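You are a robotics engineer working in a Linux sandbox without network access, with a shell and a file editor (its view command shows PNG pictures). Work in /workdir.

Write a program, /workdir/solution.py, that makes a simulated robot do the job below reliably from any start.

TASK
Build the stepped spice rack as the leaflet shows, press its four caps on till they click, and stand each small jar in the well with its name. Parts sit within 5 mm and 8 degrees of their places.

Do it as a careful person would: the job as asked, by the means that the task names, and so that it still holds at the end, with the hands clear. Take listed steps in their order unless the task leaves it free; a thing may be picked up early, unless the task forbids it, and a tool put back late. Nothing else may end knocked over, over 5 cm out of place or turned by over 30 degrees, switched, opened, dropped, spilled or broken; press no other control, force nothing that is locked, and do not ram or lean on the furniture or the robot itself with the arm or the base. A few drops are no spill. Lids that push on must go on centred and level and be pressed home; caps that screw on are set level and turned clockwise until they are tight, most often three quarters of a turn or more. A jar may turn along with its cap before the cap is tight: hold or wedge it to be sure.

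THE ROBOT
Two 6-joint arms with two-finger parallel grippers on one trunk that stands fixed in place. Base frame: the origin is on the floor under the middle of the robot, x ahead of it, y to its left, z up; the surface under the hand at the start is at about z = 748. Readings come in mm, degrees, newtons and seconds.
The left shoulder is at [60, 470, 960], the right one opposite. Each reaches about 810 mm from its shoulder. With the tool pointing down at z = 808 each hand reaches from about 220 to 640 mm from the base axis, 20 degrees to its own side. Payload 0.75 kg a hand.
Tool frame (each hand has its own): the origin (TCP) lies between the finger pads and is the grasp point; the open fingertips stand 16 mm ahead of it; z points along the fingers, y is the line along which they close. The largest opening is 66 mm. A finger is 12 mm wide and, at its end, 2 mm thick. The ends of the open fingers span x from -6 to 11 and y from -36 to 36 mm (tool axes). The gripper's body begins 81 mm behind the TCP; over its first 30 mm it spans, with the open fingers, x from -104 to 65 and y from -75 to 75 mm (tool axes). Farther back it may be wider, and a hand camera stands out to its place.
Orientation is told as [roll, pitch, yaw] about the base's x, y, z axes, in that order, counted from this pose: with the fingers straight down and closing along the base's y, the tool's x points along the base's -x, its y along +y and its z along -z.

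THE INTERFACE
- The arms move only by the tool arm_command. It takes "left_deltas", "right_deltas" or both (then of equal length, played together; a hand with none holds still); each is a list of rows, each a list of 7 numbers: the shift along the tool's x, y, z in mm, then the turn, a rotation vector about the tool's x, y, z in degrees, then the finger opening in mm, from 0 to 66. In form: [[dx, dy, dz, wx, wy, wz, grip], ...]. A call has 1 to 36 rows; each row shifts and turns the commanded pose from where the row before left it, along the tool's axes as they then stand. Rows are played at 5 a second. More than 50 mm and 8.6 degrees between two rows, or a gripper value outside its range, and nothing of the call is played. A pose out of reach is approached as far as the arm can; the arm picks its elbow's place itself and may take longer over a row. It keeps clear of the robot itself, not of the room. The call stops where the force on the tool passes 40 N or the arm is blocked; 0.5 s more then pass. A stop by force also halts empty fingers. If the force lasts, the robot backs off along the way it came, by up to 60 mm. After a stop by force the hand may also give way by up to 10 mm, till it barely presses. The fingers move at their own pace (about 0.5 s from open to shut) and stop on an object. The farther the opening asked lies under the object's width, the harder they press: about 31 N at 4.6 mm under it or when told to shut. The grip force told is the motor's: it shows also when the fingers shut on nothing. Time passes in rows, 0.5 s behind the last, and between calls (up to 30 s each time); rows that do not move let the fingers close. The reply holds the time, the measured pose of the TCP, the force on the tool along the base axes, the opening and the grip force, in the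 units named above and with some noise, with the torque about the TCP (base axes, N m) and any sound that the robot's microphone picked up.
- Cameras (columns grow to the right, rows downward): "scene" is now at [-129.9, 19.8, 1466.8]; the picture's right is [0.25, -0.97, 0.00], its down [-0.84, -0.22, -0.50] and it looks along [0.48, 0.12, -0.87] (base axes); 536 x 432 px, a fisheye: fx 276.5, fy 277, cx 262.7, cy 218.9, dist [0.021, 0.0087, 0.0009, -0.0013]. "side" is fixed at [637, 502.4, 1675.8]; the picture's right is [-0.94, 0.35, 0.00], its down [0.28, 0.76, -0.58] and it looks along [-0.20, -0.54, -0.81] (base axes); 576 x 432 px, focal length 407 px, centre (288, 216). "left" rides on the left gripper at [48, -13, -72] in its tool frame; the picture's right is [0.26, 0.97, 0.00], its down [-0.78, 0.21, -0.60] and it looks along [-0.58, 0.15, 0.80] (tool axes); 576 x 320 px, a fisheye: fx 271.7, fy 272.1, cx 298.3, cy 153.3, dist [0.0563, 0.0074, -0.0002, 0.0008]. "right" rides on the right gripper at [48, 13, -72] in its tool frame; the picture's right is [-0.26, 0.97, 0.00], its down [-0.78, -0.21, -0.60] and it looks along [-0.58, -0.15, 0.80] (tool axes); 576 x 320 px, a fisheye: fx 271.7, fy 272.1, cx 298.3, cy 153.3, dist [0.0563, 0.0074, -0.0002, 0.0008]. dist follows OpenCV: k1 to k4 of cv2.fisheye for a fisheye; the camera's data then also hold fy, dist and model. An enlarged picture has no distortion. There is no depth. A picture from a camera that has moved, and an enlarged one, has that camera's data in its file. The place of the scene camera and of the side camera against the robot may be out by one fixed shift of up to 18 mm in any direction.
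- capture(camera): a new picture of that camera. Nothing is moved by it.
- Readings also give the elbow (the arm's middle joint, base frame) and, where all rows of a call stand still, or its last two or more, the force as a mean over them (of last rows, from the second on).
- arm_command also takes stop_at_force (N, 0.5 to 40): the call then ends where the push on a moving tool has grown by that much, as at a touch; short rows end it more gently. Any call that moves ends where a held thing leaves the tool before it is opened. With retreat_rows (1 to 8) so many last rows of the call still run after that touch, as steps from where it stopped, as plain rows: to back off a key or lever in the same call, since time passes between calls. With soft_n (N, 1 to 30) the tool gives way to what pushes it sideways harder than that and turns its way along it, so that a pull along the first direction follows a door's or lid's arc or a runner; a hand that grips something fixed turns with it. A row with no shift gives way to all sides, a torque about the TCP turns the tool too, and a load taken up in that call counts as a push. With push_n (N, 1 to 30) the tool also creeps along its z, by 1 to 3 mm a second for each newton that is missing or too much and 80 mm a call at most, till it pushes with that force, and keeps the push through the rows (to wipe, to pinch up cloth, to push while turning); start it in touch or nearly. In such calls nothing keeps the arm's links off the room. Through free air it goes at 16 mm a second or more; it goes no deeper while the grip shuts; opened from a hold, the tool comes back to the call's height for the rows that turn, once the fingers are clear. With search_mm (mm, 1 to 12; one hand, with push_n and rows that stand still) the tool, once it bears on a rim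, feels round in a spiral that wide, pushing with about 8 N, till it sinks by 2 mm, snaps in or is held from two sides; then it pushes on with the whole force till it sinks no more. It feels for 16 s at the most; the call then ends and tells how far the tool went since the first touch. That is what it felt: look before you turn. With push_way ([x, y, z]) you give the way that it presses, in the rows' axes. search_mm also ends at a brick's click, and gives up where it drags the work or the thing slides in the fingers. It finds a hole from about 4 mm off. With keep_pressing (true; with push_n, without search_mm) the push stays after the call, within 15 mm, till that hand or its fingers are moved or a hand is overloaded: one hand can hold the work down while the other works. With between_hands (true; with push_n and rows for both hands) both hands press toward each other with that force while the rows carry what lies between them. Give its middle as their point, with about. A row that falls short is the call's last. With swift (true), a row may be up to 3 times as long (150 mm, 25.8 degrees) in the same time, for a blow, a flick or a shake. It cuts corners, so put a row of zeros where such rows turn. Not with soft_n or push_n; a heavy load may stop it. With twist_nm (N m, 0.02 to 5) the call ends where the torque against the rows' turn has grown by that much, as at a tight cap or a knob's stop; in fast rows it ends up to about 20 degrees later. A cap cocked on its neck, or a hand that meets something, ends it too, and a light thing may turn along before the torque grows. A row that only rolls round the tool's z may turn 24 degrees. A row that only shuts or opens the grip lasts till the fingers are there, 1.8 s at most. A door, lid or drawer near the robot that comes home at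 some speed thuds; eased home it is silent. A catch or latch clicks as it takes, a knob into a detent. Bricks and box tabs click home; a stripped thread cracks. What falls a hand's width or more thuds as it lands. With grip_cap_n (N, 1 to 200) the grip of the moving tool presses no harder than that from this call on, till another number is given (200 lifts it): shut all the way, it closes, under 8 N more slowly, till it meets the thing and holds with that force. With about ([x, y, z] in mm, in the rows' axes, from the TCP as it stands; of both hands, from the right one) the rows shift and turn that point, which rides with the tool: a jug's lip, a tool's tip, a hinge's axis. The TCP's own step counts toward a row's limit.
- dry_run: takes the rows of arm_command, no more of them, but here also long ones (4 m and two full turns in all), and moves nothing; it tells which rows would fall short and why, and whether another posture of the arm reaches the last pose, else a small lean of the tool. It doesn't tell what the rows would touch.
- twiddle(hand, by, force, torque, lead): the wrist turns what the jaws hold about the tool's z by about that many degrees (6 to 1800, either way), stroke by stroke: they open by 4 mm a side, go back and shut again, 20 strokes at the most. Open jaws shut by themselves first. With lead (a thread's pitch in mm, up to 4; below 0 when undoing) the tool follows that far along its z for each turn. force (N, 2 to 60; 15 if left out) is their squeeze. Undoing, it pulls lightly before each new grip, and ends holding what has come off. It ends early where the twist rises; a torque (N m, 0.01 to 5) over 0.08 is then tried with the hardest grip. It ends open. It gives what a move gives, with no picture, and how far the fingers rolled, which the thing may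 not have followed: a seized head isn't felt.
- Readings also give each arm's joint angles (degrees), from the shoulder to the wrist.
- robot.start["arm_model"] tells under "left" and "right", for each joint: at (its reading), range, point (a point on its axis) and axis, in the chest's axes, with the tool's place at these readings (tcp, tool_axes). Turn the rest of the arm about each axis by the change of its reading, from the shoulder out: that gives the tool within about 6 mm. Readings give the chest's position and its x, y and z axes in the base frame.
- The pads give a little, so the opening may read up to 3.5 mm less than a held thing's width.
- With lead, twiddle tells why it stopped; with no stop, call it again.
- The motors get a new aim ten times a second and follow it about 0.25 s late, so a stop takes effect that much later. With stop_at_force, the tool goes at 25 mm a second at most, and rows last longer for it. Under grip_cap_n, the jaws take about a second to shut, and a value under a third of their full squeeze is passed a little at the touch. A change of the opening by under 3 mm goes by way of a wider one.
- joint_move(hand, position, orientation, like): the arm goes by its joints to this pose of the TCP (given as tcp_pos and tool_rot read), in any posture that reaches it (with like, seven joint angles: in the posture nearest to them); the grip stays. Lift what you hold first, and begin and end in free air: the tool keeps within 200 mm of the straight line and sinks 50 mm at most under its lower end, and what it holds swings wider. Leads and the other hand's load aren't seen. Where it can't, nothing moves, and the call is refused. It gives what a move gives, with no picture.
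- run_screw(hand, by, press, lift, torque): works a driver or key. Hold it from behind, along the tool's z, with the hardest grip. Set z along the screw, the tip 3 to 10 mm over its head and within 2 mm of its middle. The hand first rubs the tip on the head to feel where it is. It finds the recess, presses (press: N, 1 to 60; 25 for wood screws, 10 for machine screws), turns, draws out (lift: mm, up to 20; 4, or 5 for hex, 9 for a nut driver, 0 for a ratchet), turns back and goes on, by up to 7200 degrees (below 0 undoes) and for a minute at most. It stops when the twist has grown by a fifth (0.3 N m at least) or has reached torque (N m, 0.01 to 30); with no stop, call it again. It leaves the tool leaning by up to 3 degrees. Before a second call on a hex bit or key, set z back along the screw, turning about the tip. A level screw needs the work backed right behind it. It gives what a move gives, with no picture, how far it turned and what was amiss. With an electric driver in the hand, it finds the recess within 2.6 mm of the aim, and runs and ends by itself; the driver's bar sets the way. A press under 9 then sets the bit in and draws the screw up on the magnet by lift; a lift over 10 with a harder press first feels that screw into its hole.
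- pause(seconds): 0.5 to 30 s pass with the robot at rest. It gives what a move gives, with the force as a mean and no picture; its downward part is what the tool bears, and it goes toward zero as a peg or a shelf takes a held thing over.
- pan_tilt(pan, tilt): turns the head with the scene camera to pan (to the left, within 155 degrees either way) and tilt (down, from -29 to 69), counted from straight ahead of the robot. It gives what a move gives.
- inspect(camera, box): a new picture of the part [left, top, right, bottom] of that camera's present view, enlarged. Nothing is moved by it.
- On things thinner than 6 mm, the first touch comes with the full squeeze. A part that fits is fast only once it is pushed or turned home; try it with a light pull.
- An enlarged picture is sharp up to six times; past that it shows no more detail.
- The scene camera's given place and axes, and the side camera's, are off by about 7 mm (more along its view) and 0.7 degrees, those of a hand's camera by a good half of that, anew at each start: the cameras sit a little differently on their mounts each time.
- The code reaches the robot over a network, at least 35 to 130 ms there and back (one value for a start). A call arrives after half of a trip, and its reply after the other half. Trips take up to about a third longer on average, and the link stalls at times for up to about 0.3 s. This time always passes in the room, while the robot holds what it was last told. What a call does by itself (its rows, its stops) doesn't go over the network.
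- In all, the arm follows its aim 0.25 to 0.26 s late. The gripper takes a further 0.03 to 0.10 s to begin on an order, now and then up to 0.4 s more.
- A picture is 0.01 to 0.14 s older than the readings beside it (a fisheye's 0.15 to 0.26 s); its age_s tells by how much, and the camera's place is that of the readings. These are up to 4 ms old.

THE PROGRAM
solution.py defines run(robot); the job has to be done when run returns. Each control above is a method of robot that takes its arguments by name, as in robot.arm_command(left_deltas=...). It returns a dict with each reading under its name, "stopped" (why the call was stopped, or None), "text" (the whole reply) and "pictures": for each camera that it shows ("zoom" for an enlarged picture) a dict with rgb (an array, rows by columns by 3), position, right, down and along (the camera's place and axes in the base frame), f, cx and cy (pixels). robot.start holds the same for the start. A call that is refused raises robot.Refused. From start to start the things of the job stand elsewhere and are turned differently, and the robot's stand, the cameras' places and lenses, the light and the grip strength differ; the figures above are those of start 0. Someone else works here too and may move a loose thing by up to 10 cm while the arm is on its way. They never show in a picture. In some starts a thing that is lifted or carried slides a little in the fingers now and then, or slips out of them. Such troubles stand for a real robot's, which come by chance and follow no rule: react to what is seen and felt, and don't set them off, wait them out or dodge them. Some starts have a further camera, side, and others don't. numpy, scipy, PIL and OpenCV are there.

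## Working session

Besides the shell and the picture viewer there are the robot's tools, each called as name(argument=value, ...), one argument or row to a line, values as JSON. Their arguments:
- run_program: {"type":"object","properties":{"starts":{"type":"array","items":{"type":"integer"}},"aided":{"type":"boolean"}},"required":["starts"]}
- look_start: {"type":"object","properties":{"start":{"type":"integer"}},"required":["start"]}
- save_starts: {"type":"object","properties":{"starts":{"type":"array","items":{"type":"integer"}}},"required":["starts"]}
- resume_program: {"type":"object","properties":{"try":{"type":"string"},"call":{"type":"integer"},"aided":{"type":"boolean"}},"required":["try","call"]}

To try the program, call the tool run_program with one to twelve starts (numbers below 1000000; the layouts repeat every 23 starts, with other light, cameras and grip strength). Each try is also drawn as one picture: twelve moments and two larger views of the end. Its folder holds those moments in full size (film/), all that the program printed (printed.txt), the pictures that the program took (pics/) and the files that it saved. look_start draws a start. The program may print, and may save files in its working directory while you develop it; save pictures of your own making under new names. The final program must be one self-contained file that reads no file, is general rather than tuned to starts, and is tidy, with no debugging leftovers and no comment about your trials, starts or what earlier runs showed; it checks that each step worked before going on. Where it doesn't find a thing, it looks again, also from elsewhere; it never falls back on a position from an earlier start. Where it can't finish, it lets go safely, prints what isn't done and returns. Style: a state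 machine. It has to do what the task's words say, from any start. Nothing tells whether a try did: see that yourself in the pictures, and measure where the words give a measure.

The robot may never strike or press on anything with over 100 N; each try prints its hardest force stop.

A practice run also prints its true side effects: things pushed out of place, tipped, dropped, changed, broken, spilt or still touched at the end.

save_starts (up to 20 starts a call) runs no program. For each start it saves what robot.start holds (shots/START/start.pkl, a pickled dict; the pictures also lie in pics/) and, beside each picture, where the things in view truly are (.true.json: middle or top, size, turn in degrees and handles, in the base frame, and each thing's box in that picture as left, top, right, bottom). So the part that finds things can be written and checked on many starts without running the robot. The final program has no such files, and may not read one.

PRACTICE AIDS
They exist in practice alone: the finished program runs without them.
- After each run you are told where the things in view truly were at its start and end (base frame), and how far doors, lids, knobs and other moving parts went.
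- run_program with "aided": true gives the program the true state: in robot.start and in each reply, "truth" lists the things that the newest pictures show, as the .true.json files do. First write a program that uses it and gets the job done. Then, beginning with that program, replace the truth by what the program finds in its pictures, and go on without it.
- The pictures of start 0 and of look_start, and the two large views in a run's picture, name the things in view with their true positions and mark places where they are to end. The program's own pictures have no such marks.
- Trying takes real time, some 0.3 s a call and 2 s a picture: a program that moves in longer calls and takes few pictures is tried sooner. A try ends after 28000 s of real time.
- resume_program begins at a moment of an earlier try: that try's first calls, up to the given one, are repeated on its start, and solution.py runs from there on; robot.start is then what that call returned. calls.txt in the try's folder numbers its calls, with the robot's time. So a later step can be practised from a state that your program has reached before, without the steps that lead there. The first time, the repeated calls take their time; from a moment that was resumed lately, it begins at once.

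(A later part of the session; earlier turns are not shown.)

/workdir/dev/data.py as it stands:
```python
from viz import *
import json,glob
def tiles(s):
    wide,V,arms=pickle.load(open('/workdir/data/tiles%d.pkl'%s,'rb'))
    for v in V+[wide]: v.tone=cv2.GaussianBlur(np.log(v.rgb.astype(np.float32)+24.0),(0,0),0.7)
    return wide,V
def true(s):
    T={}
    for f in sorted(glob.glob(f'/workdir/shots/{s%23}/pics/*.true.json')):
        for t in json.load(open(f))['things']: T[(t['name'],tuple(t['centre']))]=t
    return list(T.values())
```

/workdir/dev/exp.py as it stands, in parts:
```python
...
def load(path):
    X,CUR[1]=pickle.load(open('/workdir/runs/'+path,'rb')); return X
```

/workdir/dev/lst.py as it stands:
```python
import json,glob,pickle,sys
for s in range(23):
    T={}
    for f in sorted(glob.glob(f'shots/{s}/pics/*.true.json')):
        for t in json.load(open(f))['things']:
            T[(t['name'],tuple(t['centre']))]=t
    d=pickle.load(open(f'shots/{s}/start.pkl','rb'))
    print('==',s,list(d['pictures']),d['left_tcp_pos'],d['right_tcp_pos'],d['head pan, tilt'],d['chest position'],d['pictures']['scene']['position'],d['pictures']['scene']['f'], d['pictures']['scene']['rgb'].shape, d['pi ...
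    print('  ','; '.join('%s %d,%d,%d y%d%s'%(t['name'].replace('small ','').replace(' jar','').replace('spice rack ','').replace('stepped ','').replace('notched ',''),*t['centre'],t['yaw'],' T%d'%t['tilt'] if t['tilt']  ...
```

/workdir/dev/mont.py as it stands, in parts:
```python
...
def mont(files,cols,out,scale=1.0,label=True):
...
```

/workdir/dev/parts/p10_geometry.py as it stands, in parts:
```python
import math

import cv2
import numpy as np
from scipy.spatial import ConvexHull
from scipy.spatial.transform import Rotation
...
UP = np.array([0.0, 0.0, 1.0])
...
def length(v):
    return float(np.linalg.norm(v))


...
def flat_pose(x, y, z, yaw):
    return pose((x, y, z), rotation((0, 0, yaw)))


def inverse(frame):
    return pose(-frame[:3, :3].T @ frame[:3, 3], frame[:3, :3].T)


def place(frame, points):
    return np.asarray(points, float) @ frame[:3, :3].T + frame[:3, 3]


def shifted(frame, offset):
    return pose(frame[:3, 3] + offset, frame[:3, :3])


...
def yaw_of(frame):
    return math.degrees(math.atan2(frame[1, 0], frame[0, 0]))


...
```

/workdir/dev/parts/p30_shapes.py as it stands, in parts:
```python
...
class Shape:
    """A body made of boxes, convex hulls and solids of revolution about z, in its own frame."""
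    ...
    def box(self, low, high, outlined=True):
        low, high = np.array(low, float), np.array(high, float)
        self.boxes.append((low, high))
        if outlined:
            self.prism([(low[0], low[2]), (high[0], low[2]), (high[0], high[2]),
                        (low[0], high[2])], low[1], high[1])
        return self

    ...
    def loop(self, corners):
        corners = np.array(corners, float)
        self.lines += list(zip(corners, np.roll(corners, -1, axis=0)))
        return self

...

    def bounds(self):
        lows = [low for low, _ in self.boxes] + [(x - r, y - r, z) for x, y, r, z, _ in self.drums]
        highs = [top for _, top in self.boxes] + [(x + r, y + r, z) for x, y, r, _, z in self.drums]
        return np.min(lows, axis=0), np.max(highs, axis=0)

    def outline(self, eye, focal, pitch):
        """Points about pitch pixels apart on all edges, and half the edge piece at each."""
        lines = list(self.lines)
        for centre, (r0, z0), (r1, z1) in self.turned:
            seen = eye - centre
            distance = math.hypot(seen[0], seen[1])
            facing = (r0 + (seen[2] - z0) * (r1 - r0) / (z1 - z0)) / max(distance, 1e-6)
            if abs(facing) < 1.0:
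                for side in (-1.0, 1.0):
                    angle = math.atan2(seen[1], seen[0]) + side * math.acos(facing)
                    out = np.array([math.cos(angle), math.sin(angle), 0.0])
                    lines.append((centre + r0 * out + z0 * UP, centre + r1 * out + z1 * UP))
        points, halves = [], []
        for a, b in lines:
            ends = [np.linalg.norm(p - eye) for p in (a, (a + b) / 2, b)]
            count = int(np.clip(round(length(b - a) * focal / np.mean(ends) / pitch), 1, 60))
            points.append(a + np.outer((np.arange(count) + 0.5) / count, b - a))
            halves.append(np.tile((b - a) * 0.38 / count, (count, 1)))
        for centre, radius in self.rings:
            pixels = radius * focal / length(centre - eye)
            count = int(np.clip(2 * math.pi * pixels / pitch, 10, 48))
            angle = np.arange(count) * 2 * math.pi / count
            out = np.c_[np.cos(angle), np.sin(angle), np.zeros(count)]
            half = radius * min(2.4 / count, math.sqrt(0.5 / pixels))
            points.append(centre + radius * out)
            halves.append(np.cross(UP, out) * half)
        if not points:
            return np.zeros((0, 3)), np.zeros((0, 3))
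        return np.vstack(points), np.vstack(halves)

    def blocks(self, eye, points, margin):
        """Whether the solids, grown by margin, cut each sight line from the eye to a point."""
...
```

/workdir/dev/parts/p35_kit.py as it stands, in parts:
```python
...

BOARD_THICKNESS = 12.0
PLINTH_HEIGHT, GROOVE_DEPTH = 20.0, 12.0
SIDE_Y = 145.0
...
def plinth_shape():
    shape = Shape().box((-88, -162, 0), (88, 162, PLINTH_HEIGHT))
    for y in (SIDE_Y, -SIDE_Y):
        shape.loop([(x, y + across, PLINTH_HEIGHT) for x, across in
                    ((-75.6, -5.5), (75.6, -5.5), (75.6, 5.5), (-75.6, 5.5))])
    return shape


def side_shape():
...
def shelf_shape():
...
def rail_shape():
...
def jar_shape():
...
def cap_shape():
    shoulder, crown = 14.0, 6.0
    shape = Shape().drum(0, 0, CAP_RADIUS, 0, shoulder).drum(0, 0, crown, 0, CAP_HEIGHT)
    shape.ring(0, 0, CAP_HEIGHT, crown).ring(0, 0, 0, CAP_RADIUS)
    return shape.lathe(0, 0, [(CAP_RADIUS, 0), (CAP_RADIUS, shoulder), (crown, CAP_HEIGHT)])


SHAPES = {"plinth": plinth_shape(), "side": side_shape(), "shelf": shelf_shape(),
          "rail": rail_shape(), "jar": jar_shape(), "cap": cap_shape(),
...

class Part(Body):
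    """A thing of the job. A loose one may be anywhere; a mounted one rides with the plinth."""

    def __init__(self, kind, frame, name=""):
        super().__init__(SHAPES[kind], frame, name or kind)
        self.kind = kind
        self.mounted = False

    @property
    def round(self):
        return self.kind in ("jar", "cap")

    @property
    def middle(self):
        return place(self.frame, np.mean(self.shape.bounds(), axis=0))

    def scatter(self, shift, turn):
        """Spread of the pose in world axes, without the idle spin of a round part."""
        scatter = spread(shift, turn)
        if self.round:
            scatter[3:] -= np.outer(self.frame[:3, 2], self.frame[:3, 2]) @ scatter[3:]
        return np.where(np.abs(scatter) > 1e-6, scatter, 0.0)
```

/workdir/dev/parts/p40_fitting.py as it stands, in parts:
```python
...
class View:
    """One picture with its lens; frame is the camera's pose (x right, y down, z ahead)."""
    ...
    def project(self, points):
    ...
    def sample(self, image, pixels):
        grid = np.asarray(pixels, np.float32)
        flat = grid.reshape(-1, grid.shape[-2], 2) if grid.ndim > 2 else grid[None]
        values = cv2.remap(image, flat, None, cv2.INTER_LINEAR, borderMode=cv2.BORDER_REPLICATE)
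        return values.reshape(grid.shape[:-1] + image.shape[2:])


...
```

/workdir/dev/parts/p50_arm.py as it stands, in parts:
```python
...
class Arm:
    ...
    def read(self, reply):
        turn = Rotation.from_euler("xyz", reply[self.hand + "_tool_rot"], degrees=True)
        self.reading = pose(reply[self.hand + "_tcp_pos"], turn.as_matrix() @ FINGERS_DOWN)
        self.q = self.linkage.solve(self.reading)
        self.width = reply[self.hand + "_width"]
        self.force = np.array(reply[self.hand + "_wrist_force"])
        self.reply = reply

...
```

View /workdir/v/a.jpg

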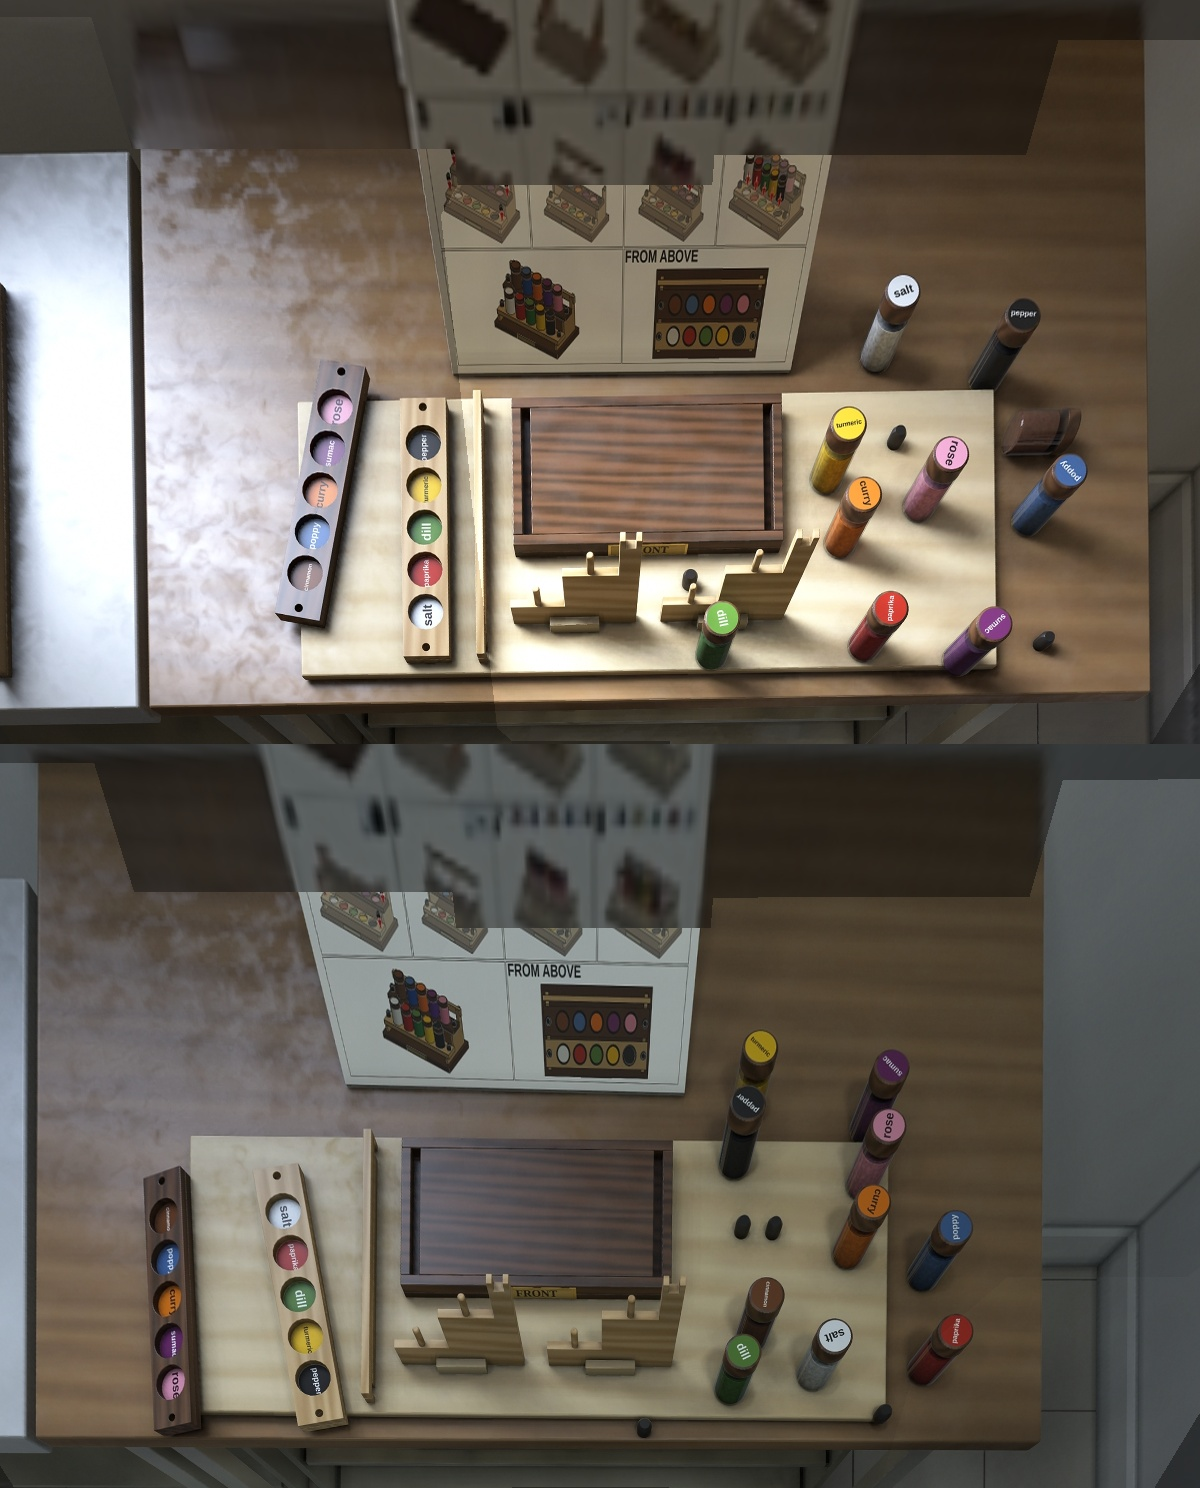

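```bash
cd /workdir; python3 dev/lst.py | grep -v '^=='; cd dev; python3 -c "
from data import *
import json
print(open('/workdir/shots/0/pics/000_scene.true.json').read()[:600])
wide,V=tiles(0)
print(wide.rgb.shape,[v.rgb.shape for v in V])
for s in range(23):
    wide,V=tiles(s); print(s,wide.position,wide.focal,wide.rgb.shape,V[0].focal[0],V[0].rgb.shape)
"
```

```text
   dark shelf 537,336,767 y-11; light shelf 490,210,767 y0; rail 490,143,770 y0; cinnamon 598,-538,768 y-180 T90; curry 472,-296,795 y-166; dill 337,-137,795 y-169; paprika 345,-324,795 y-6; pepper 681,-483,783 y-95; poppy 505,-534,783 y42; rose 515,-393,795 y163; salt 710,-348,783 y-72; sumac 326,-439,795 y131; turmeric 550,-280,795 y-81; plinth 550,-60,770 y-90; side 385,-150,822 y180; side 385,30,822 y180
   dark shelf 491,481,767 y-11; light shelf 453,348,767 y0; rail 453,281,770 y0; cinnamon 522,-140,795 y112; curry 598,-308,795 y105; dill 455,-203,795 y3; paprika 620,-225,795 y-132; pepper 371,-305,795 y55; poppy 516,-216,795 y-99; rose 370,-395,783 y-14; salt 506,-382,783 y-123; sumac 596,-381,783 y-46; turmeric 287,65,795 y-44; plinth 514,78,770 y-90; side 349,167,822 y-180; side 350,-13,822 y-180
   dark shelf 527,481,765 y6 T13; light shelf 490,310,767 y0; rail 490,243,770 y0; cinnamon 701,-255,783 y-94; curry 425,-302,795 y-86; dill 352,-386,795 y-44; paprika 550,-367,795 y48; pepper 621,-253,795 y-135; poppy 715,-337,783 y120; rose 509,-450,783 y159; salt 425,-61,795 y-4; sumac 638,-180,795 y139; turmeric 328,-57,795 y80; plinth 550,40,770 y-90; side 385,-50,822 y-180; side 385,130,822 y-180
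   dark shelf 485,418,766 y26 T6; light shelf 498,245,767 y-1; rail 497,178,770 y-1; cinnamon 619,-247,795 y-109; curry 346,-324,795 y81; dill 589,-512,768 y-1 T90; paprika 427,-528,783 y-16; pepper 730,-466,768 y46 T90; poppy 622,-326,795 y-134; rose 311,-471,783 y-139; salt 333,-156,795 y-9; sumac 428,-313,795 y-172; turmeric 410,-245,795 y50; plinth 553,-26,770 y-91; side 386,-113,822 y179; side 390,67,822 y179
   dark shelf 477,532,765 y173 T12; light shelf 440,360,767 y0; rail 440,293,770 y0; cinnamon 526,-272,795 y155; curry 498,-122,795 y-130; dill 446,-400,768 y1 T90; paprika 365,-188,795 y-171; pepper 372,-48,795 y-90; poppy 289,-78,795 y-144; rose 361,-394,768 y-1 T90; salt 354,-260,795 y-175; sumac 298,-231,795 y4; turmeric 657,-243,783 y-159; plinth 500,90,770 y-90; side 335,0,822 y-180; side 335,180,822 y-180
   dark shelf 526,396,767 y6; light shelf 490,310,767 y0; rail 490,243,770 y0; cinnamon 577,-169,795 y129; curry 577,-435,783 y160; dill 413,-342,795 y-163; paprika 410,-218,795 y178; pepper 386,-438,783 y-122; poppy 611,-246,795 y126; rose 724,-404,768 y77 T90; salt 623,-313,795 y-23; sumac 483,-323,795 y-64; turmeric 508,-415,783 y-135; plinth 550,40,770 y-90; side 385,-50,822 y-180; side 385,130,822 y-180
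   dark shelf 441,497,767 y-3; light shelf 440,360,767 y0; rail 440,293,770 y0; cinnamon 535,-403,768 y-4 T90; curry 437,-384,783 y68; dill 526,-109,795 y169; paprika 348,-388,768 y180 T90; pepper 277,47,795 y-84; poppy 678,-215,768 y-91 T90; rose 646,-281,783 y-78; salt 278,-91,795 y69; sumac 531,-198,795 y129; turmeric 433,-209,795 y-115; plinth 500,90,770 y-90; side 335,0,822 y-180; side 335,180,822 y-180
   dark shelf 475,385,766 y-150 T6; light shelf 490,210,767 y0; rail 490,143,770 y0; cinnamon 709,-354,783 y104; curry 690,-419,783 y-128; dill 610,-555,768 y-180 T90; paprika 499,-546,783 y-103; pepper 551,-426,795 y-97; poppy 579,-295,795 y120; rose 447,-554,768 y-177 T90; salt 422,-279,795 y177; sumac 362,-416,795 y109; turmeric 326,-170,795 y-91; plinth 550,-60,770 y-90; side 385,-150,822 y-180; side 385,30,822 y-180
   dark shelf 474,415,767 y-170; light shelf 490,310,767 y0; rail 490,243,770 y0; cinnamon 592,-321,795 y-131; curry 476,-376,795 y79; dill 622,-419,783 y37; paprika 559,-171,795 y16; pepper 354,-422,783 y-66; poppy 699,-375,783 y-65; rose 548,-435,783 y146; salt 470,-444,783 y93; sumac 697,-283,783 y-139; turmeric 459,-187,795 y-95; plinth 550,40,770 y-90; side 385,-50,822 y-180; side 385,130,822 y-180
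   dark shelf 484,352,767 y1; light shelf 485,262,767 y1; rail 487,195,770 y1; cinnamon 626,-225,795 y-107; curry 449,-544,783 y0; dill 686,-453,783 y180; paprika 627,-299,795 y-98; pepper 615,-499,768 y-179 T90; poppy 512,-292,795 y-78; rose 691,-344,783 y-67; salt 530,-462,783 y70; sumac 511,-378,795 y-169; turmeric 327,-60,795 y119; plinth 551,-6,770 y-89; side 384,80,822 y-179; side 388,-100,822 y-179
   dark shelf 548,365,767 y22; light shelf 484,209,767 y0; rail 484,142,770 y0; cinnamon 471,-430,795 y-145; curry 403,-295,795 y105; dill 320,-478,795 y-116; paprika 498,-265,795 y106; pepper 322,-67,795 y-101; poppy 673,-337,783 y-93; rose 545,-561,768 y176 T90; salt 368,-388,795 y-179; sumac 550,-435,795 y-155; turmeric 502,-350,795 y-167; plinth 543,-62,770 y-90; side 377,-151,822 y180; side 378,29,822 y180
   dark shelf 447,536,763 y-177 T13; light shelf 450,377,767 y-170; rail 486,293,770 y0; cinnamon 408,-172,795 y173; curry 511,-289,795 y163; dill 345,-146,795 y-155; paprika 377,-389,783 y-8; pepper 620,-150,795 y50; poppy 494,-388,783 y4; rose 595,-306,795 y-8; salt 362,-247,795 y109; sumac 675,-315,783 y45; turmeric 696,-167,783 y-135; plinth 544,90,770 y-90; side 379,1,822 y180; side 380,180,822 y180
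   dark shelf 540,450,767 y0; light shelf 540,360,767 y0; rail 540,293,770 y0; cinnamon 695,-370,783 y81; curry 686,-306,795 y-78; dill 399,-224,795 y131; paprika 421,-378,783 y14; pepper 474,-195,795 y28; poppy 602,-271,795 y-18; rose 387,-310,795 y-29; salt 360,-379,783 y97; sumac 581,-372,783 y119; turmeric 486,-303,795 y-82; plinth 618,96,770 y96; side 435,0,822 y-180; side 435,180,822 y-180
   dark shelf 440,350,767 y0; light shelf 440,260,767 y0; rail 440,193,770 y0; cinnamon 520,-388,795 y57; curry 421,-414,795 y-173; dill 515,-503,768 y1 T90; paprika 507,-320,795 y149; pepper 354,-258,795 y-10; poppy 585,-502,768 y-2 T90; rose 665,-266,783 y-86; salt 504,-212,795 y-145; sumac 667,-342,783 y-36; turmeric 398,-333,795 y129; plinth 500,-10,770 y-90; side 335,-100,822 y-180; side 335,80,822 y-180
   dark shelf 606,518,767 y155; light shelf 529,364,767 y0; rail 530,297,770 y0; cinnamon 635,-123,795 y117; curry 511,-272,795 y-52; dill 499,-382,783 y-5; paprika 402,-320,795 y-135; pepper 541,-192,795 y100; poppy 584,-269,795 y139; rose 761,-189,783 y91; salt 727,-295,783 y106; sumac 586,-392,783 y128; turmeric 544,-112,795 y131; plinth 591,95,770 y-90; side 425,184,822 y-180; side 427,4,822 y-180
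   dark shelf 511,452,767 y177; light shelf 440,360,767 y0; rail 440,293,770 y0; cinnamon 542,-200,795 y37; curry 395,-296,795 y32; dill 353,-126,795 y2; paprika 566,-362,783 y136; pepper 494,-297,795 y101; poppy 490,-125,795 y-105; rose 333,-373,783 y-179; salt 641,-318,783 y11; sumac 570,-278,795 y-81; turmeric 672,-178,768 y92 T90; plinth 490,99,770 y85; side 335,0,822 y180; side 335,180,822 y180
   dark shelf 540,400,767 y0; light shelf 540,310,767 y0; rail 540,243,770 y0; cinnamon 745,-235,783 y-35; curry 509,-373,795 y96; dill 516,-312,795 y-76; paprika 606,-427,783 y134; pepper 584,-314,795 y-84; poppy 372,-438,783 y-121; rose 536,-435,783 y-151; salt 476,-185,795 y118; sumac 701,-386,795 y-20; turmeric 644,-228,795 y1; plinth 600,40,770 y-90; side 435,-50,822 y-180; side 435,130,822 y-180
   dark shelf 453,425,767 y-160; light shelf 449,269,767 y-1; rail 448,202,770 y-1; cinnamon 650,-477,768 y44 T90; curry 287,-250,795 y-105; dill 416,-488,783 y138; paprika 599,-231,795 y178; pepper 305,-497,783 y-37; poppy 408,-210,795 y-82; rose 536,-324,795 y164; salt 319,-333,795 y86; sumac 606,-334,795 y-114; turmeric 513,-483,783 y78; plinth 505,-2,770 y-91; side 338,-89,822 y179; side 341,91,822 y179
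   dark shelf 438,526,766 y143 T6; light shelf 440,360,767 y0; rail 440,293,770 y0; cinnamon 518,-114,795 y-39; curry 291,36,795 y19; dill 501,-212,795 y164; paprika 429,-388,783 y-170; pepper 368,-321,795 y-9; poppy 655,-264,783 y-163; rose 288,-179,795 y-121; salt 552,-277,795 y-138; sumac 359,-262,795 y103; turmeric 285,-56,795 y-132; plinth 500,90,770 y-90; side 335,0,822 y-180; side 335,180,822 y-180
   dark shelf 581,502,767 y-171; light shelf 553,348,767 y-2; rail 552,281,770 y-2; cinnamon 393,-206,795 y-12; curry 533,-224,795 y128; dill 557,-148,795 y115; paprika 595,-422,783 y116; pepper 451,-286,795 y-142; poppy 671,-381,783 y146; rose 372,-137,795 y-9; salt 462,-410,768 y-2 T90; sumac 687,-235,795 y2; turmeric 533,-417,783 y178; plinth 606,76,770 y-92; side 438,-9,822 y178; side 443,171,822 y178
   dark shelf 412,410,767 y178; light shelf 546,274,767 y178; rail 424,195,770 y-178; cinnamon 650,-376,783 y56; curry 472,-382,795 y-17; dill 275,-227,795 y-68; paprika 500,-306,795 y-84; pepper 332,-315,795 y-10; poppy 668,-300,783 y104; rose 551,-437,795 y177; salt 289,-82,795 y-104; sumac 279,-480,783 y-136; turmeric 424,-234,795 y46; plinth 500,-10,770 y-90; side 335,-100,822 y-180; side 335,80,822 y-180
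   dark shelf 540,483,766 y-136 T5; light shelf 493,307,767 y0; rail 493,240,770 y0; cinnamon 500,-454,768 y180 T90; curry 410,-447,768 y179 T90; dill 315,-416,783 y95; paprika 421,-248,795 y-94; pepper 509,-204,795 y-168; poppy 549,-290,795 y177; rose 651,-239,795 y128; salt 346,-209,795 y176; sumac 597,-371,795 y50; turmeric 579,-199,795 y144; plinth 552,37,770 y-90; side 386,-52,822 y180; side 387,128,822 y180
   dark shelf 490,400,767 y0; light shelf 490,310,767 y0; rail 490,243,770 y0; cinnamon 397,-351,795 y-26; curry 670,-410,783 y170; dill 491,-313,795 y77; paprika 583,-367,795 y110; pepper 697,-310,783 y-71; poppy 349,-278,795 y177; rose 473,-182,795 y149; salt 427,14,795 y175; sumac 413,-437,783 y55; turmeric 326,-52,795 y-2; plinth 550,40,770 y-90; side 385,-50,822 y-180; side 385,130,822 y-180
{"time_s": 0.0, "things": [{"name": "spice rack plinth", "centre": [550.0, -60.0, 770.0], "size": [324.0, 176.0, 20.0], "yaw": -90.0, "tilt": 0, "foot_top_z": [760.0, 780.0], "box": [281, 132, 381, 190]}, {"name": "stepped side", "centre": [385.0, 30.0, 822.0], "size": [10.0, 150.0, 125.0], "yaw": 180.0, "tilt": 0, "foot_top_z": [760.0, 885.0], "box": [275, 169, 331, 199]}, {"name": "stepped side", "centre": [385.0, -150.0, 822.0], "size": [10.0, 150.0, 125.0], "yaw": 180.0, "tilt": 0, "foot_top_z": [760.0, 885.0], "box": [332, 183, 393, 212]}, {"name": "small salt jar", "centre": [710.0, -348
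(432, 536, 3) [(536, 536, 3), (536, 536, 3), (536, 536, 3), (536, 536, 3), (536, 536, 3), (536, 536, 3), (536, 536, 3), (536, 536, 3), (536, 536, 3), (536, 536, 3)]
0 [-110.8    0.  1485.3] [276.5 277. ] (432, 536, 3) 1099.4 (536, 536, 3)
1 [-110.6    0.  1485.6] [276.5 277. ] (432, 536, 3) 1101.4 (536, 536, 3)
2 [-110.6    0.1 1485.5] [276.5 277. ] (432, 536, 3) 1101.4 (536, 536, 3)
3 [-110.8    0.2 1485.3] [276.5 277. ] (432, 536, 3) 1105.6 (536, 536, 3)
4 [-110.7   -0.  1485.4] [276.5 277. ] (432, 536, 3) 1099.4 (536, 536, 3)
5 [-110.8   -0.1 1485.2] [276.5 277. ] (432, 536, 3) 1099.4 (536, 536, 3)
6 [-110.8   -0.  1485.3] [276.5 277. ] (432, 536, 3) 1099.4 (536, 536, 3)
7 [-110.7    0.1 1485.5] [276.5 277. ] (432, 536, 3) 1099.4 (536, 536, 3)
8 [-110.7   -0.1 1485.4] [276.5 277. ] (432, 536, 3) 1099.4 (536, 536, 3)
9 [-110.6   -0.2 1485.5] [276.5 277. ] (432, 536, 3) 1101.4 (536, 536, 3)
10 [-110.6    0.1 1485.5] [276.5 277. ] (432, 536, 3) 1101.4 (536, 536, 3)
11 [-110.7    0.2 1485.4] [276.5 277. ] (432, 536, 3) 1105.6 (536, 536, 3)
12 [-110.5   -0.1 1485.6] [276.5 277. ] (432, 536, 3) 1101.4 (536, 536, 3)
13 [-110.6    0.1 1485.6] [276.5 277. ] (432, 536, 3) 1101.4 (536, 536, 3)
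14 [-110.7   -0.1 1485.4] [276.5 277. ] (432, 536, 3) 1099.4 (536, 536, 3)
15 [-110.8    0.1 1485.3] [276.5 277. ] (432, 536, 3) 1099.4 (536, 536, 3)
16 [-110.9    0.2 1485.2] [276.5 277. ] (432, 536, 3) 1103.5 (536, 536, 3)
17 [-110.6   -0.2 1485.5] [276.5 277. ] (432, 536, 3) 1101.4 (536, 536, 3)
18 [-110.7   -0.2 1485.4] [276.5 277. ] (432, 536, 3) 1099.4 (536, 536, 3)
19 [-110.7   -0.  1485.4] [276.5 277. ] (432, 536, 3) 1099.4 (536, 536, 3)
20 [-110.6    0.2 1485.5] [276.5 277. ] (432, 536, 3) 1101.4 (536, 536, 3)
21 [-110.7   -0.2 1485.4] [276.5 277. ] (432, 536, 3) 1099.4 (536, 536, 3)
22 [-110.8   -0.1 1485.3] [276.5 277. ] (432, 536, 3) 1099.4 (536, 536, 3)
```

```bash
cd /workdir/dev; python3 -c "
from data import *
ims=[]
for s in (0,12,14,15):
    wide,V=tiles(s); ims.append(wide.rgb[20:260,130:400,::-1].copy())
import glob
f=[g for s in (0,12,14,15,3,5,7,9) for g in glob.glob('/workdir/shots/%d/pics/*side.png'%s)]
print(f)
mont(ims,4,'/workdir/v/a.jpg',1.8)
mont(f[:4],2,'/workdir/v/b.jpg',1.4)
"
```

```text
['/workdir/shots/0/pics/000_side.png', '/workdir/shots/12/pics/000_side.png', '/workdir/shots/14/pics/000_side.png', '/workdir/shots/15/pics/000_side.png', '/workdir/shots/3/pics/000_side.png', '/workdir/shots/5/pics/000_side.png', '/workdir/shots/7/pics/000_side.png', '/workdir/shots/9/pics/000_side.png']
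```

View /workdir/v/a.jpg

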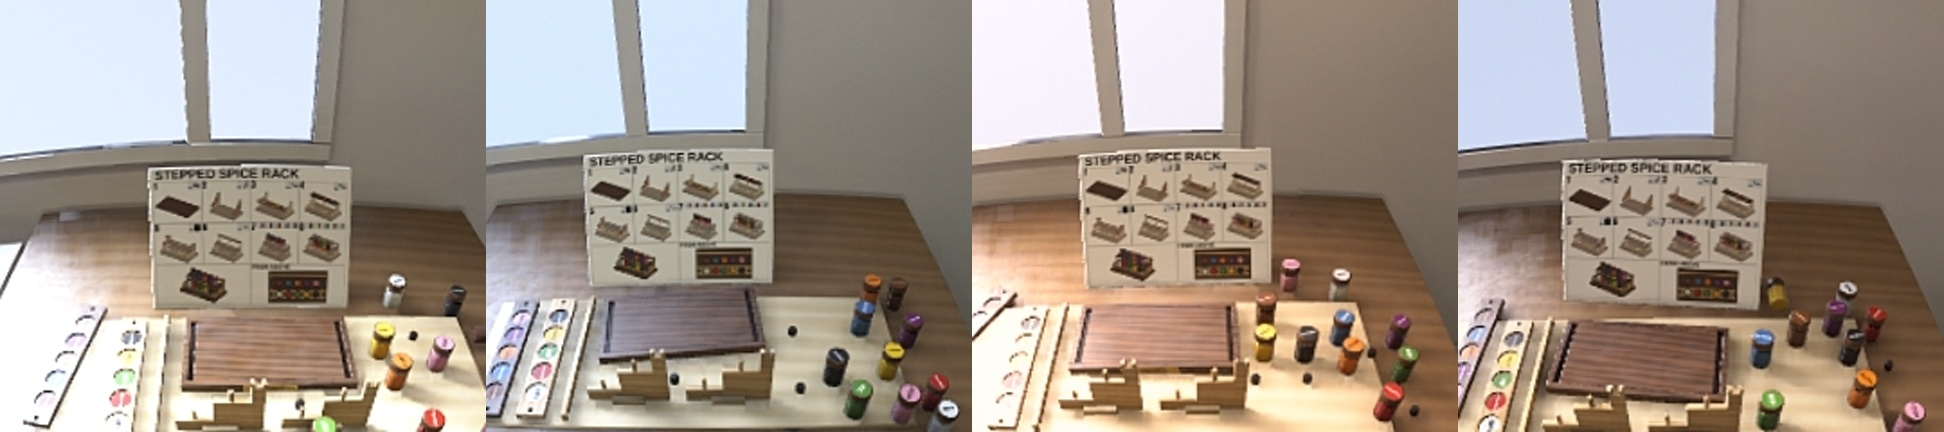

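View /workdir/v/b.jpg

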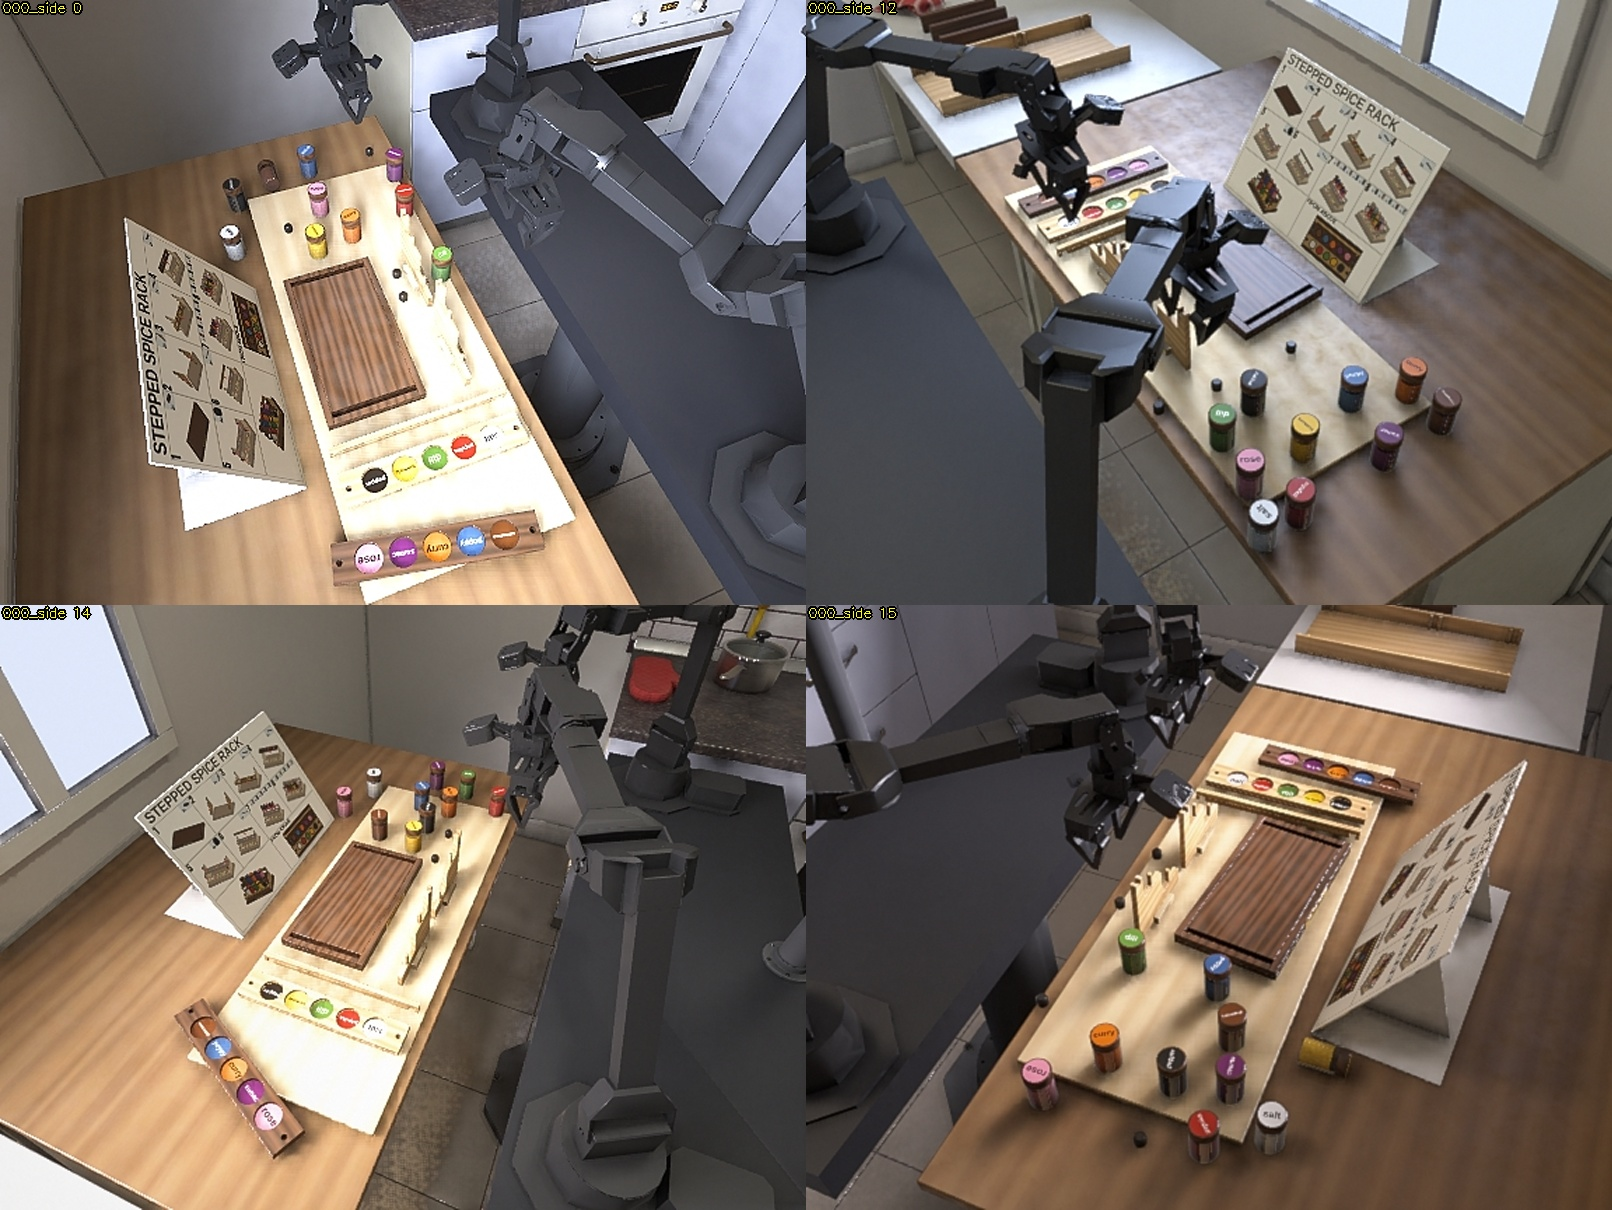

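```bash
cd /workdir/dev; cat > t16.py <<'E'
from data import *
from scipy.optimize import least_squares
def tri(vs,ps):
    f=lambda X: np.concatenate([v.project(X)-p for v,p in zip(vs,ps)])
    r=least_squares(f,[700,0,800.]); return r.x,np.abs(r.fun).max()
for s,sp,sc in ((12,[(344,34),(460,107),(397,216),(299,137)],[(184.4,102.8),(289.4,102.8),(290,178.3),(187.8,177.8)]),
  (0,[(149/1.4,462/1.4),(126/1.4,218/1.4),(246/1.4,291/1.4),(306/1.4,488/1.4)],[(148/1.8+130,167/1.8+20),(351/1.8+130,165/1.8+20),(348/1.8+130,306/1.8+20),(153/1.8+130,307/1.8+20)])):
    wide,V=tiles(s); d=pickle.load(open('/workdir/shots/%d/start.pkl'%s,'rb')); side=View(d['pictures']['side'])
    for a,b in zip(sp,sc): print(s,*tri([side,wide],[a,b]))
E
python3 t16.py
```

```text
12 [ 930.5   312.42 1015.16] 4.3973811732169
12 [ 934.63 -111.26 1011.55] 2.489579319744408
12 [ 789.2  -114.76  747.16] 0.39629102915375825
12 [797.34 320.56 725.38] 3.5857300189511534
0 [ 831.99  184.06 1029.49] 1.052820226807711
0 [ 825.72 -227.57 1031.57] 1.023399261375232
0 [ 695.75 -241.51  759.97] 0.2191223184065052
0 [682.01 184.16 768.97] 0.46902672203395923
```

```bash
cd /workdir/dev; python3 - <<'E'
import re
p='parts/p30_shapes.py'; s=open(p).read()
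old=s[s.index("        points, halves = [], []\n        for a, b in lines:"):s.index("        for centre, radius in self.rings:")]
new='''        points, halves = [np.zeros((0, 3))], [np.zeros((0, 3))]
        if lines:
            starts, ends = np.array(lines).transpose(1, 0, 2)
            away = np.linalg.norm(np.linspace(starts, ends, 3) - eye, axis=2).mean(axis=0)
            pixels = np.linalg.norm(ends - starts, axis=1) * focal / away
            counts = np.clip(np.rint(pixels / pitch), 1, 60).astype(int)
            pieces = np.repeat((ends - starts) / counts[:, None], counts, axis=0)
            number = np.arange(len(pieces)) - np.repeat(np.cumsum(counts) - counts, counts)
            points.append(np.repeat(starts, counts, axis=0) + (number[:, None] + 0.5) * pieces)
            halves.append(0.38 * pieces)
'''
s=s.replace(old,new)
s=s.replace('''        if not points:
            return np.zeros((0, 3)), np.zeros((0, 3))
''','')
s=s.replace("halves.append(np.cross(UP, out) * half)","halves.append(out[:, (1, 0, 2)] * (-half, half, 0.0))")
s=s.replace('''    def bounds(self):
''','''    def corners(self):
        """For each box and drum, points whose hull it is."""
        angle = np.arange(12) * math.pi / 6
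        circle = np.c_[np.cos(angle), np.sin(angle), np.zeros(12)]
        found = [np.array(list(itertools.product(*zip(low, high)))) for low, high in self.boxes]
        return found + [np.vstack([radius * circle + (x, y, z) for z in ends])
                        for x, y, radius, *ends in self.drums]

    def bounds(self):
''')
open(p,'w').write(s)
p='parts/p10_geometry.py'; s=open(p).read()
s=s.replace("import math\n","import itertools\nimport math\nimport time\n").replace("from scipy.spatial import ConvexHull","from scipy.optimize import linear_sum_assignment\nfrom scipy.spatial import ConvexHull")
open(p,'w').write(s)
p='parts/p35_kit.py'; s=open(p).read()
s=s.replace("BOARD_THICKNESS = 12.0\n","TABLE_TOP, BOARD_TOP = 748.0, 760.0\nBOARD_HALF = np.array([170.0, 428.0])\nHOLDERS = ((-105.0, 90.0), (-105.0, -90.0))\n")
old=s[s.index('SHAPES = {'):s.index('class Part')]
new='''def board_shape():
    """The work board, from the middle of its top, with the two holders for the sides."""
    shape = Shape().box((*-BOARD_HALF, TABLE_TOP - BOARD_TOP), (*BOARD_HALF, 0))
    for x, y in HOLDERS:
        for near in (-16.0, 5.6):
            shape.box((x + near, y - 30, 0), (x + near + 10.4, y + 30, 13))
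    return shape


def leaflet_shape():
    """The leaflet on its easel, from the middle of its lower edge."""
    half, depth, height = 212.0, 140.0, 275.0
    shape = Shape().loop([(0, -half, 3), (0, half, 3), (depth, half, height),
                          (depth, -half, height)])
    for step in np.arange(8) / 8:
        shape.box((depth * step + 2, -half, 0), (depth + 20, half, height * step + 3), False)
    return shape


SHAPES = {"plinth": plinth_shape(), "side": side_shape(), "shelf": shelf_shape(),
          "rail": rail_shape(), "jar": jar_shape(), "cap": cap_shape(), "board": board_shape(),
          "leaflet": leaflet_shape()}


'''
s=s.replace(old,new)
open(p,'w').write(s)
E
cat > parts/p55_plan.py <<'E'
# ----------------------------------------------------------------------------------------------
# Searching pictures for a shape that may be anywhere
# ----------------------------------------------------------------------------------------------

class Plan:
    """The edges in pictures taken from one place, redrawn as a map at the board's level."""

    STEP, TURNS, CELL = 1.5, 8, 60
    HIDDEN = 0.15

    def __init__(self, views, low, high):
        self.views, self.eye, self.low = views, views[0].position, np.array(low, float)
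        xs, ys = (np.arange(a, b, self.STEP) for a, b in zip(low, high))
        grid = np.stack(np.broadcast_arrays(xs[:, None], ys, BOARD_TOP), axis=-1)
        slopes, best = np.zeros((2, len(xs), len(ys), 3), np.float32), np.full(grid.shape[:2], 3.0)
        for view in views:
            pixels = view.project(grid)
            inset = np.minimum(pixels, (view.width - 1, view.height - 1) - pixels).min(axis=2)
            tone, better = view.sample(view.tone, pixels), inset > best
            for axis in (0, 1):
                slopes[axis][better] = cv2.Scharr(tone, -1, axis, 1 - axis, scale=1 / 32)[better]
            best = np.maximum(best, inset)
        power = [((slopes[0] * math.cos(a) + slopes[1] * math.sin(a)) ** 2).mean(axis=2)
                 for a in np.arange(self.TURNS) * math.pi / self.TURNS]
        self.edges = np.zeros((self.TURNS, len(xs), len(ys)), np.float32)
        for turn, edges in enumerate(self.edges):
            clear = np.sqrt(np.maximum(power[turn] - power[turn - self.TURNS // 2], 0.0))
            clear = np.maximum(clear - 0.7 * cv2.blur(clear, (9, 9)), 0.0)
            edges[:] = cv2.dilate(clear / (clear + 0.015), np.ones((3, 3)))
        self.edges[:, best <= 3.0] = self.HIDDEN
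        for body, margin in views[0].screens:
            self.cover(body, margin)

    def spots(self, points):
        """Map cells on which the points fall, and by how much their height magnifies them."""
        scale = (self.eye[2] - BOARD_TOP) / np.maximum(self.eye[2] - points[:, 2:], 5.0)
        return (self.eye[:2] + (points[:, :2] - self.eye[:2]) * scale - self.low) / self.STEP, scale

    def cover(self, body, margin=2.0):
        """Takes what a known body explains or hides off the map."""
        mask = np.zeros(self.edges.shape[1:], np.uint8)
        for corners in body.shape.corners():
            spots = self.spots(place(body.frame, corners))[0]
            cv2.fillConvexPoly(mask, cv2.convexHull(np.rint(spots[:, ::-1]).astype(np.int32)), 1)
        size = 2 * round(margin / self.STEP) + 1
        self.edges[:, cv2.dilate(mask, np.ones((size, size))) > 0] = self.HIDDEN

    def scores(self, shape, frame, offsets, pieces):
        """The mean edge strength under the outline, with the frame moved by each pair of offsets."""
        eye = place(inverse(frame), self.eye)
        extent = length(np.subtract(*shape.bounds()))
        points, halves = shape.outline(eye, length(eye), 3.0 * extent / pieces)
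        seen = ~shape.blocks(eye, points, -0.25)
        spots, scale = self.spots(place(frame, points[seen]))
        along = self.spots(place(frame, (points + halves)[seen]))[0] - spots
        turn = np.rint(np.arctan2(along[:, 0], -along[:, 1]) * self.TURNS / math.pi).astype(int)
        rows, columns = (np.clip(np.rint(spots[:, [axis]] + scale * offsets[axis] / self.STEP), 0,
                                 self.edges.shape[axis + 1] - 1).astype(int) for axis in (0, 1))
        rows = (turn[:, None] % self.TURNS * self.edges.shape[1] + rows) * self.edges.shape[2]
        return self.edges.take(rows[:, :, None] + columns[:, None, :]).mean(axis=0)

    def search(self, shape, rests, low, high, count, pitch=3.0, pieces=40):
        """The likeliest poses between low and high, of those that rests give at x = y = 0."""
        ticks = [np.arange(a, b, pitch) for a, b in zip(low, high)]
        found = []
        for xs, ys in itertools.product(*(np.array_split(t, math.ceil(len(t) / self.CELL))
                                          for t in ticks)):
            middle = np.array([xs.mean(), ys.mean(), 0.0])
            offsets = xs - middle[0], ys - middle[1]
            scores = np.array([self.scores(shape, shifted(rest, middle), offsets, pieces)
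                               for rest in rests])
            top = scores.max(axis=0)
            for i, j in zip(*np.nonzero(top >= cv2.dilate(top, np.ones((5, 5))))):
                found.append((top[i, j], rests[scores[:, i, j].argmax()], (xs[i], ys[j], 0.0)))
        found.sort(key=lambda entry: -entry[0])
        return [(score, shifted(rest, offset)) for score, rest, offset in found[:count]]
E
cat > t17.py <<'E'
from data import *
import sys,time
def T(s):
    out={}
    for t in true(s):
        out.setdefault([k for k in('plinth','side','shelf','rail','jar') if k in t['name']][0],[]).append(t)
    return out
for s in map(int,sys.argv[1:]):
    wide,V=tiles(s); t0=time.time()
    P=Plan(V,(200,-720),(1000,760)); t1=time.time()
    cv2.imwrite('/workdir/v/a.jpg',(P.edges.max(0)[::-1,::-1]*255).astype(np.uint8))
    c=P.search(SHAPES['board'],[flat_pose(0,0,760+dz,y) for dz in(-16,-8,0,8,16) for y in np.arange(-6,6.1,.5)],(350,-200),(650,200),4,pieces=80)
    print(s,'%.1f %.1f'%(t1-t0,time.time()-t1),[(round(float(a),2),F[:3,3].tolist(),round(yaw_of(F),1)) for a,F in c[:3]],T(s)['side'][0]['centre'],T(s)['side'][0]['yaw'])
E
python3 t17.py 0 3 12 14 19 11
```

```text
0 5.8 1.5 [(0.74, [470.0, -56.0, 776.0], 0.5), (0.73, [479.0, -56.0, 768.0], 1.0), (0.71, [470.0, -104.0, 776.0], 1.0)] [385.0, 30.0, 822.0] 180.0
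3 3.4 1.6 [(0.75, [479.0, -20.0, 776.0], -0.5), (0.66, [479.0, 22.0, 776.0], -0.5), (0.66, [479.0, -65.0, 776.0], -0.5)] [390.0, 67.0, 822.0] 179.0
12 1.8 2.0 [(0.75, [539.0, 82.0, 776.0], 0.5), (0.67, [539.0, 37.0, 776.0], 0.0), (0.63, [539.0, -23.0, 776.0], 0.5)] [435.0, 180.0, 822.0] -180.0
14 2.4 1.6 [(0.79, [515.0, 106.0, 776.0], 0.5), (0.67, [515.0, 61.0, 776.0], 1.0), (0.66, [515.0, 148.0, 776.0], 0.5)] [425.0, 184.0, 822.0] -180.0
19 1.5 1.8 [(0.72, [539.0, 91.0, 768.0], -2.0), (0.66, [545.0, 49.0, 760.0], -1.5), (0.65, [536.0, 46.0, 768.0], -1.5)] [443.0, 171.0, 822.0] 178.0
11 2.0 1.7 [(0.75, [479.0, 76.0, 768.0], -0.5), (0.66, [479.0, 124.0, 768.0], -0.5), (0.64, [479.0, 67.0, 768.0], -0.5)] [380.0, 180.0, 822.0] 180.0
```

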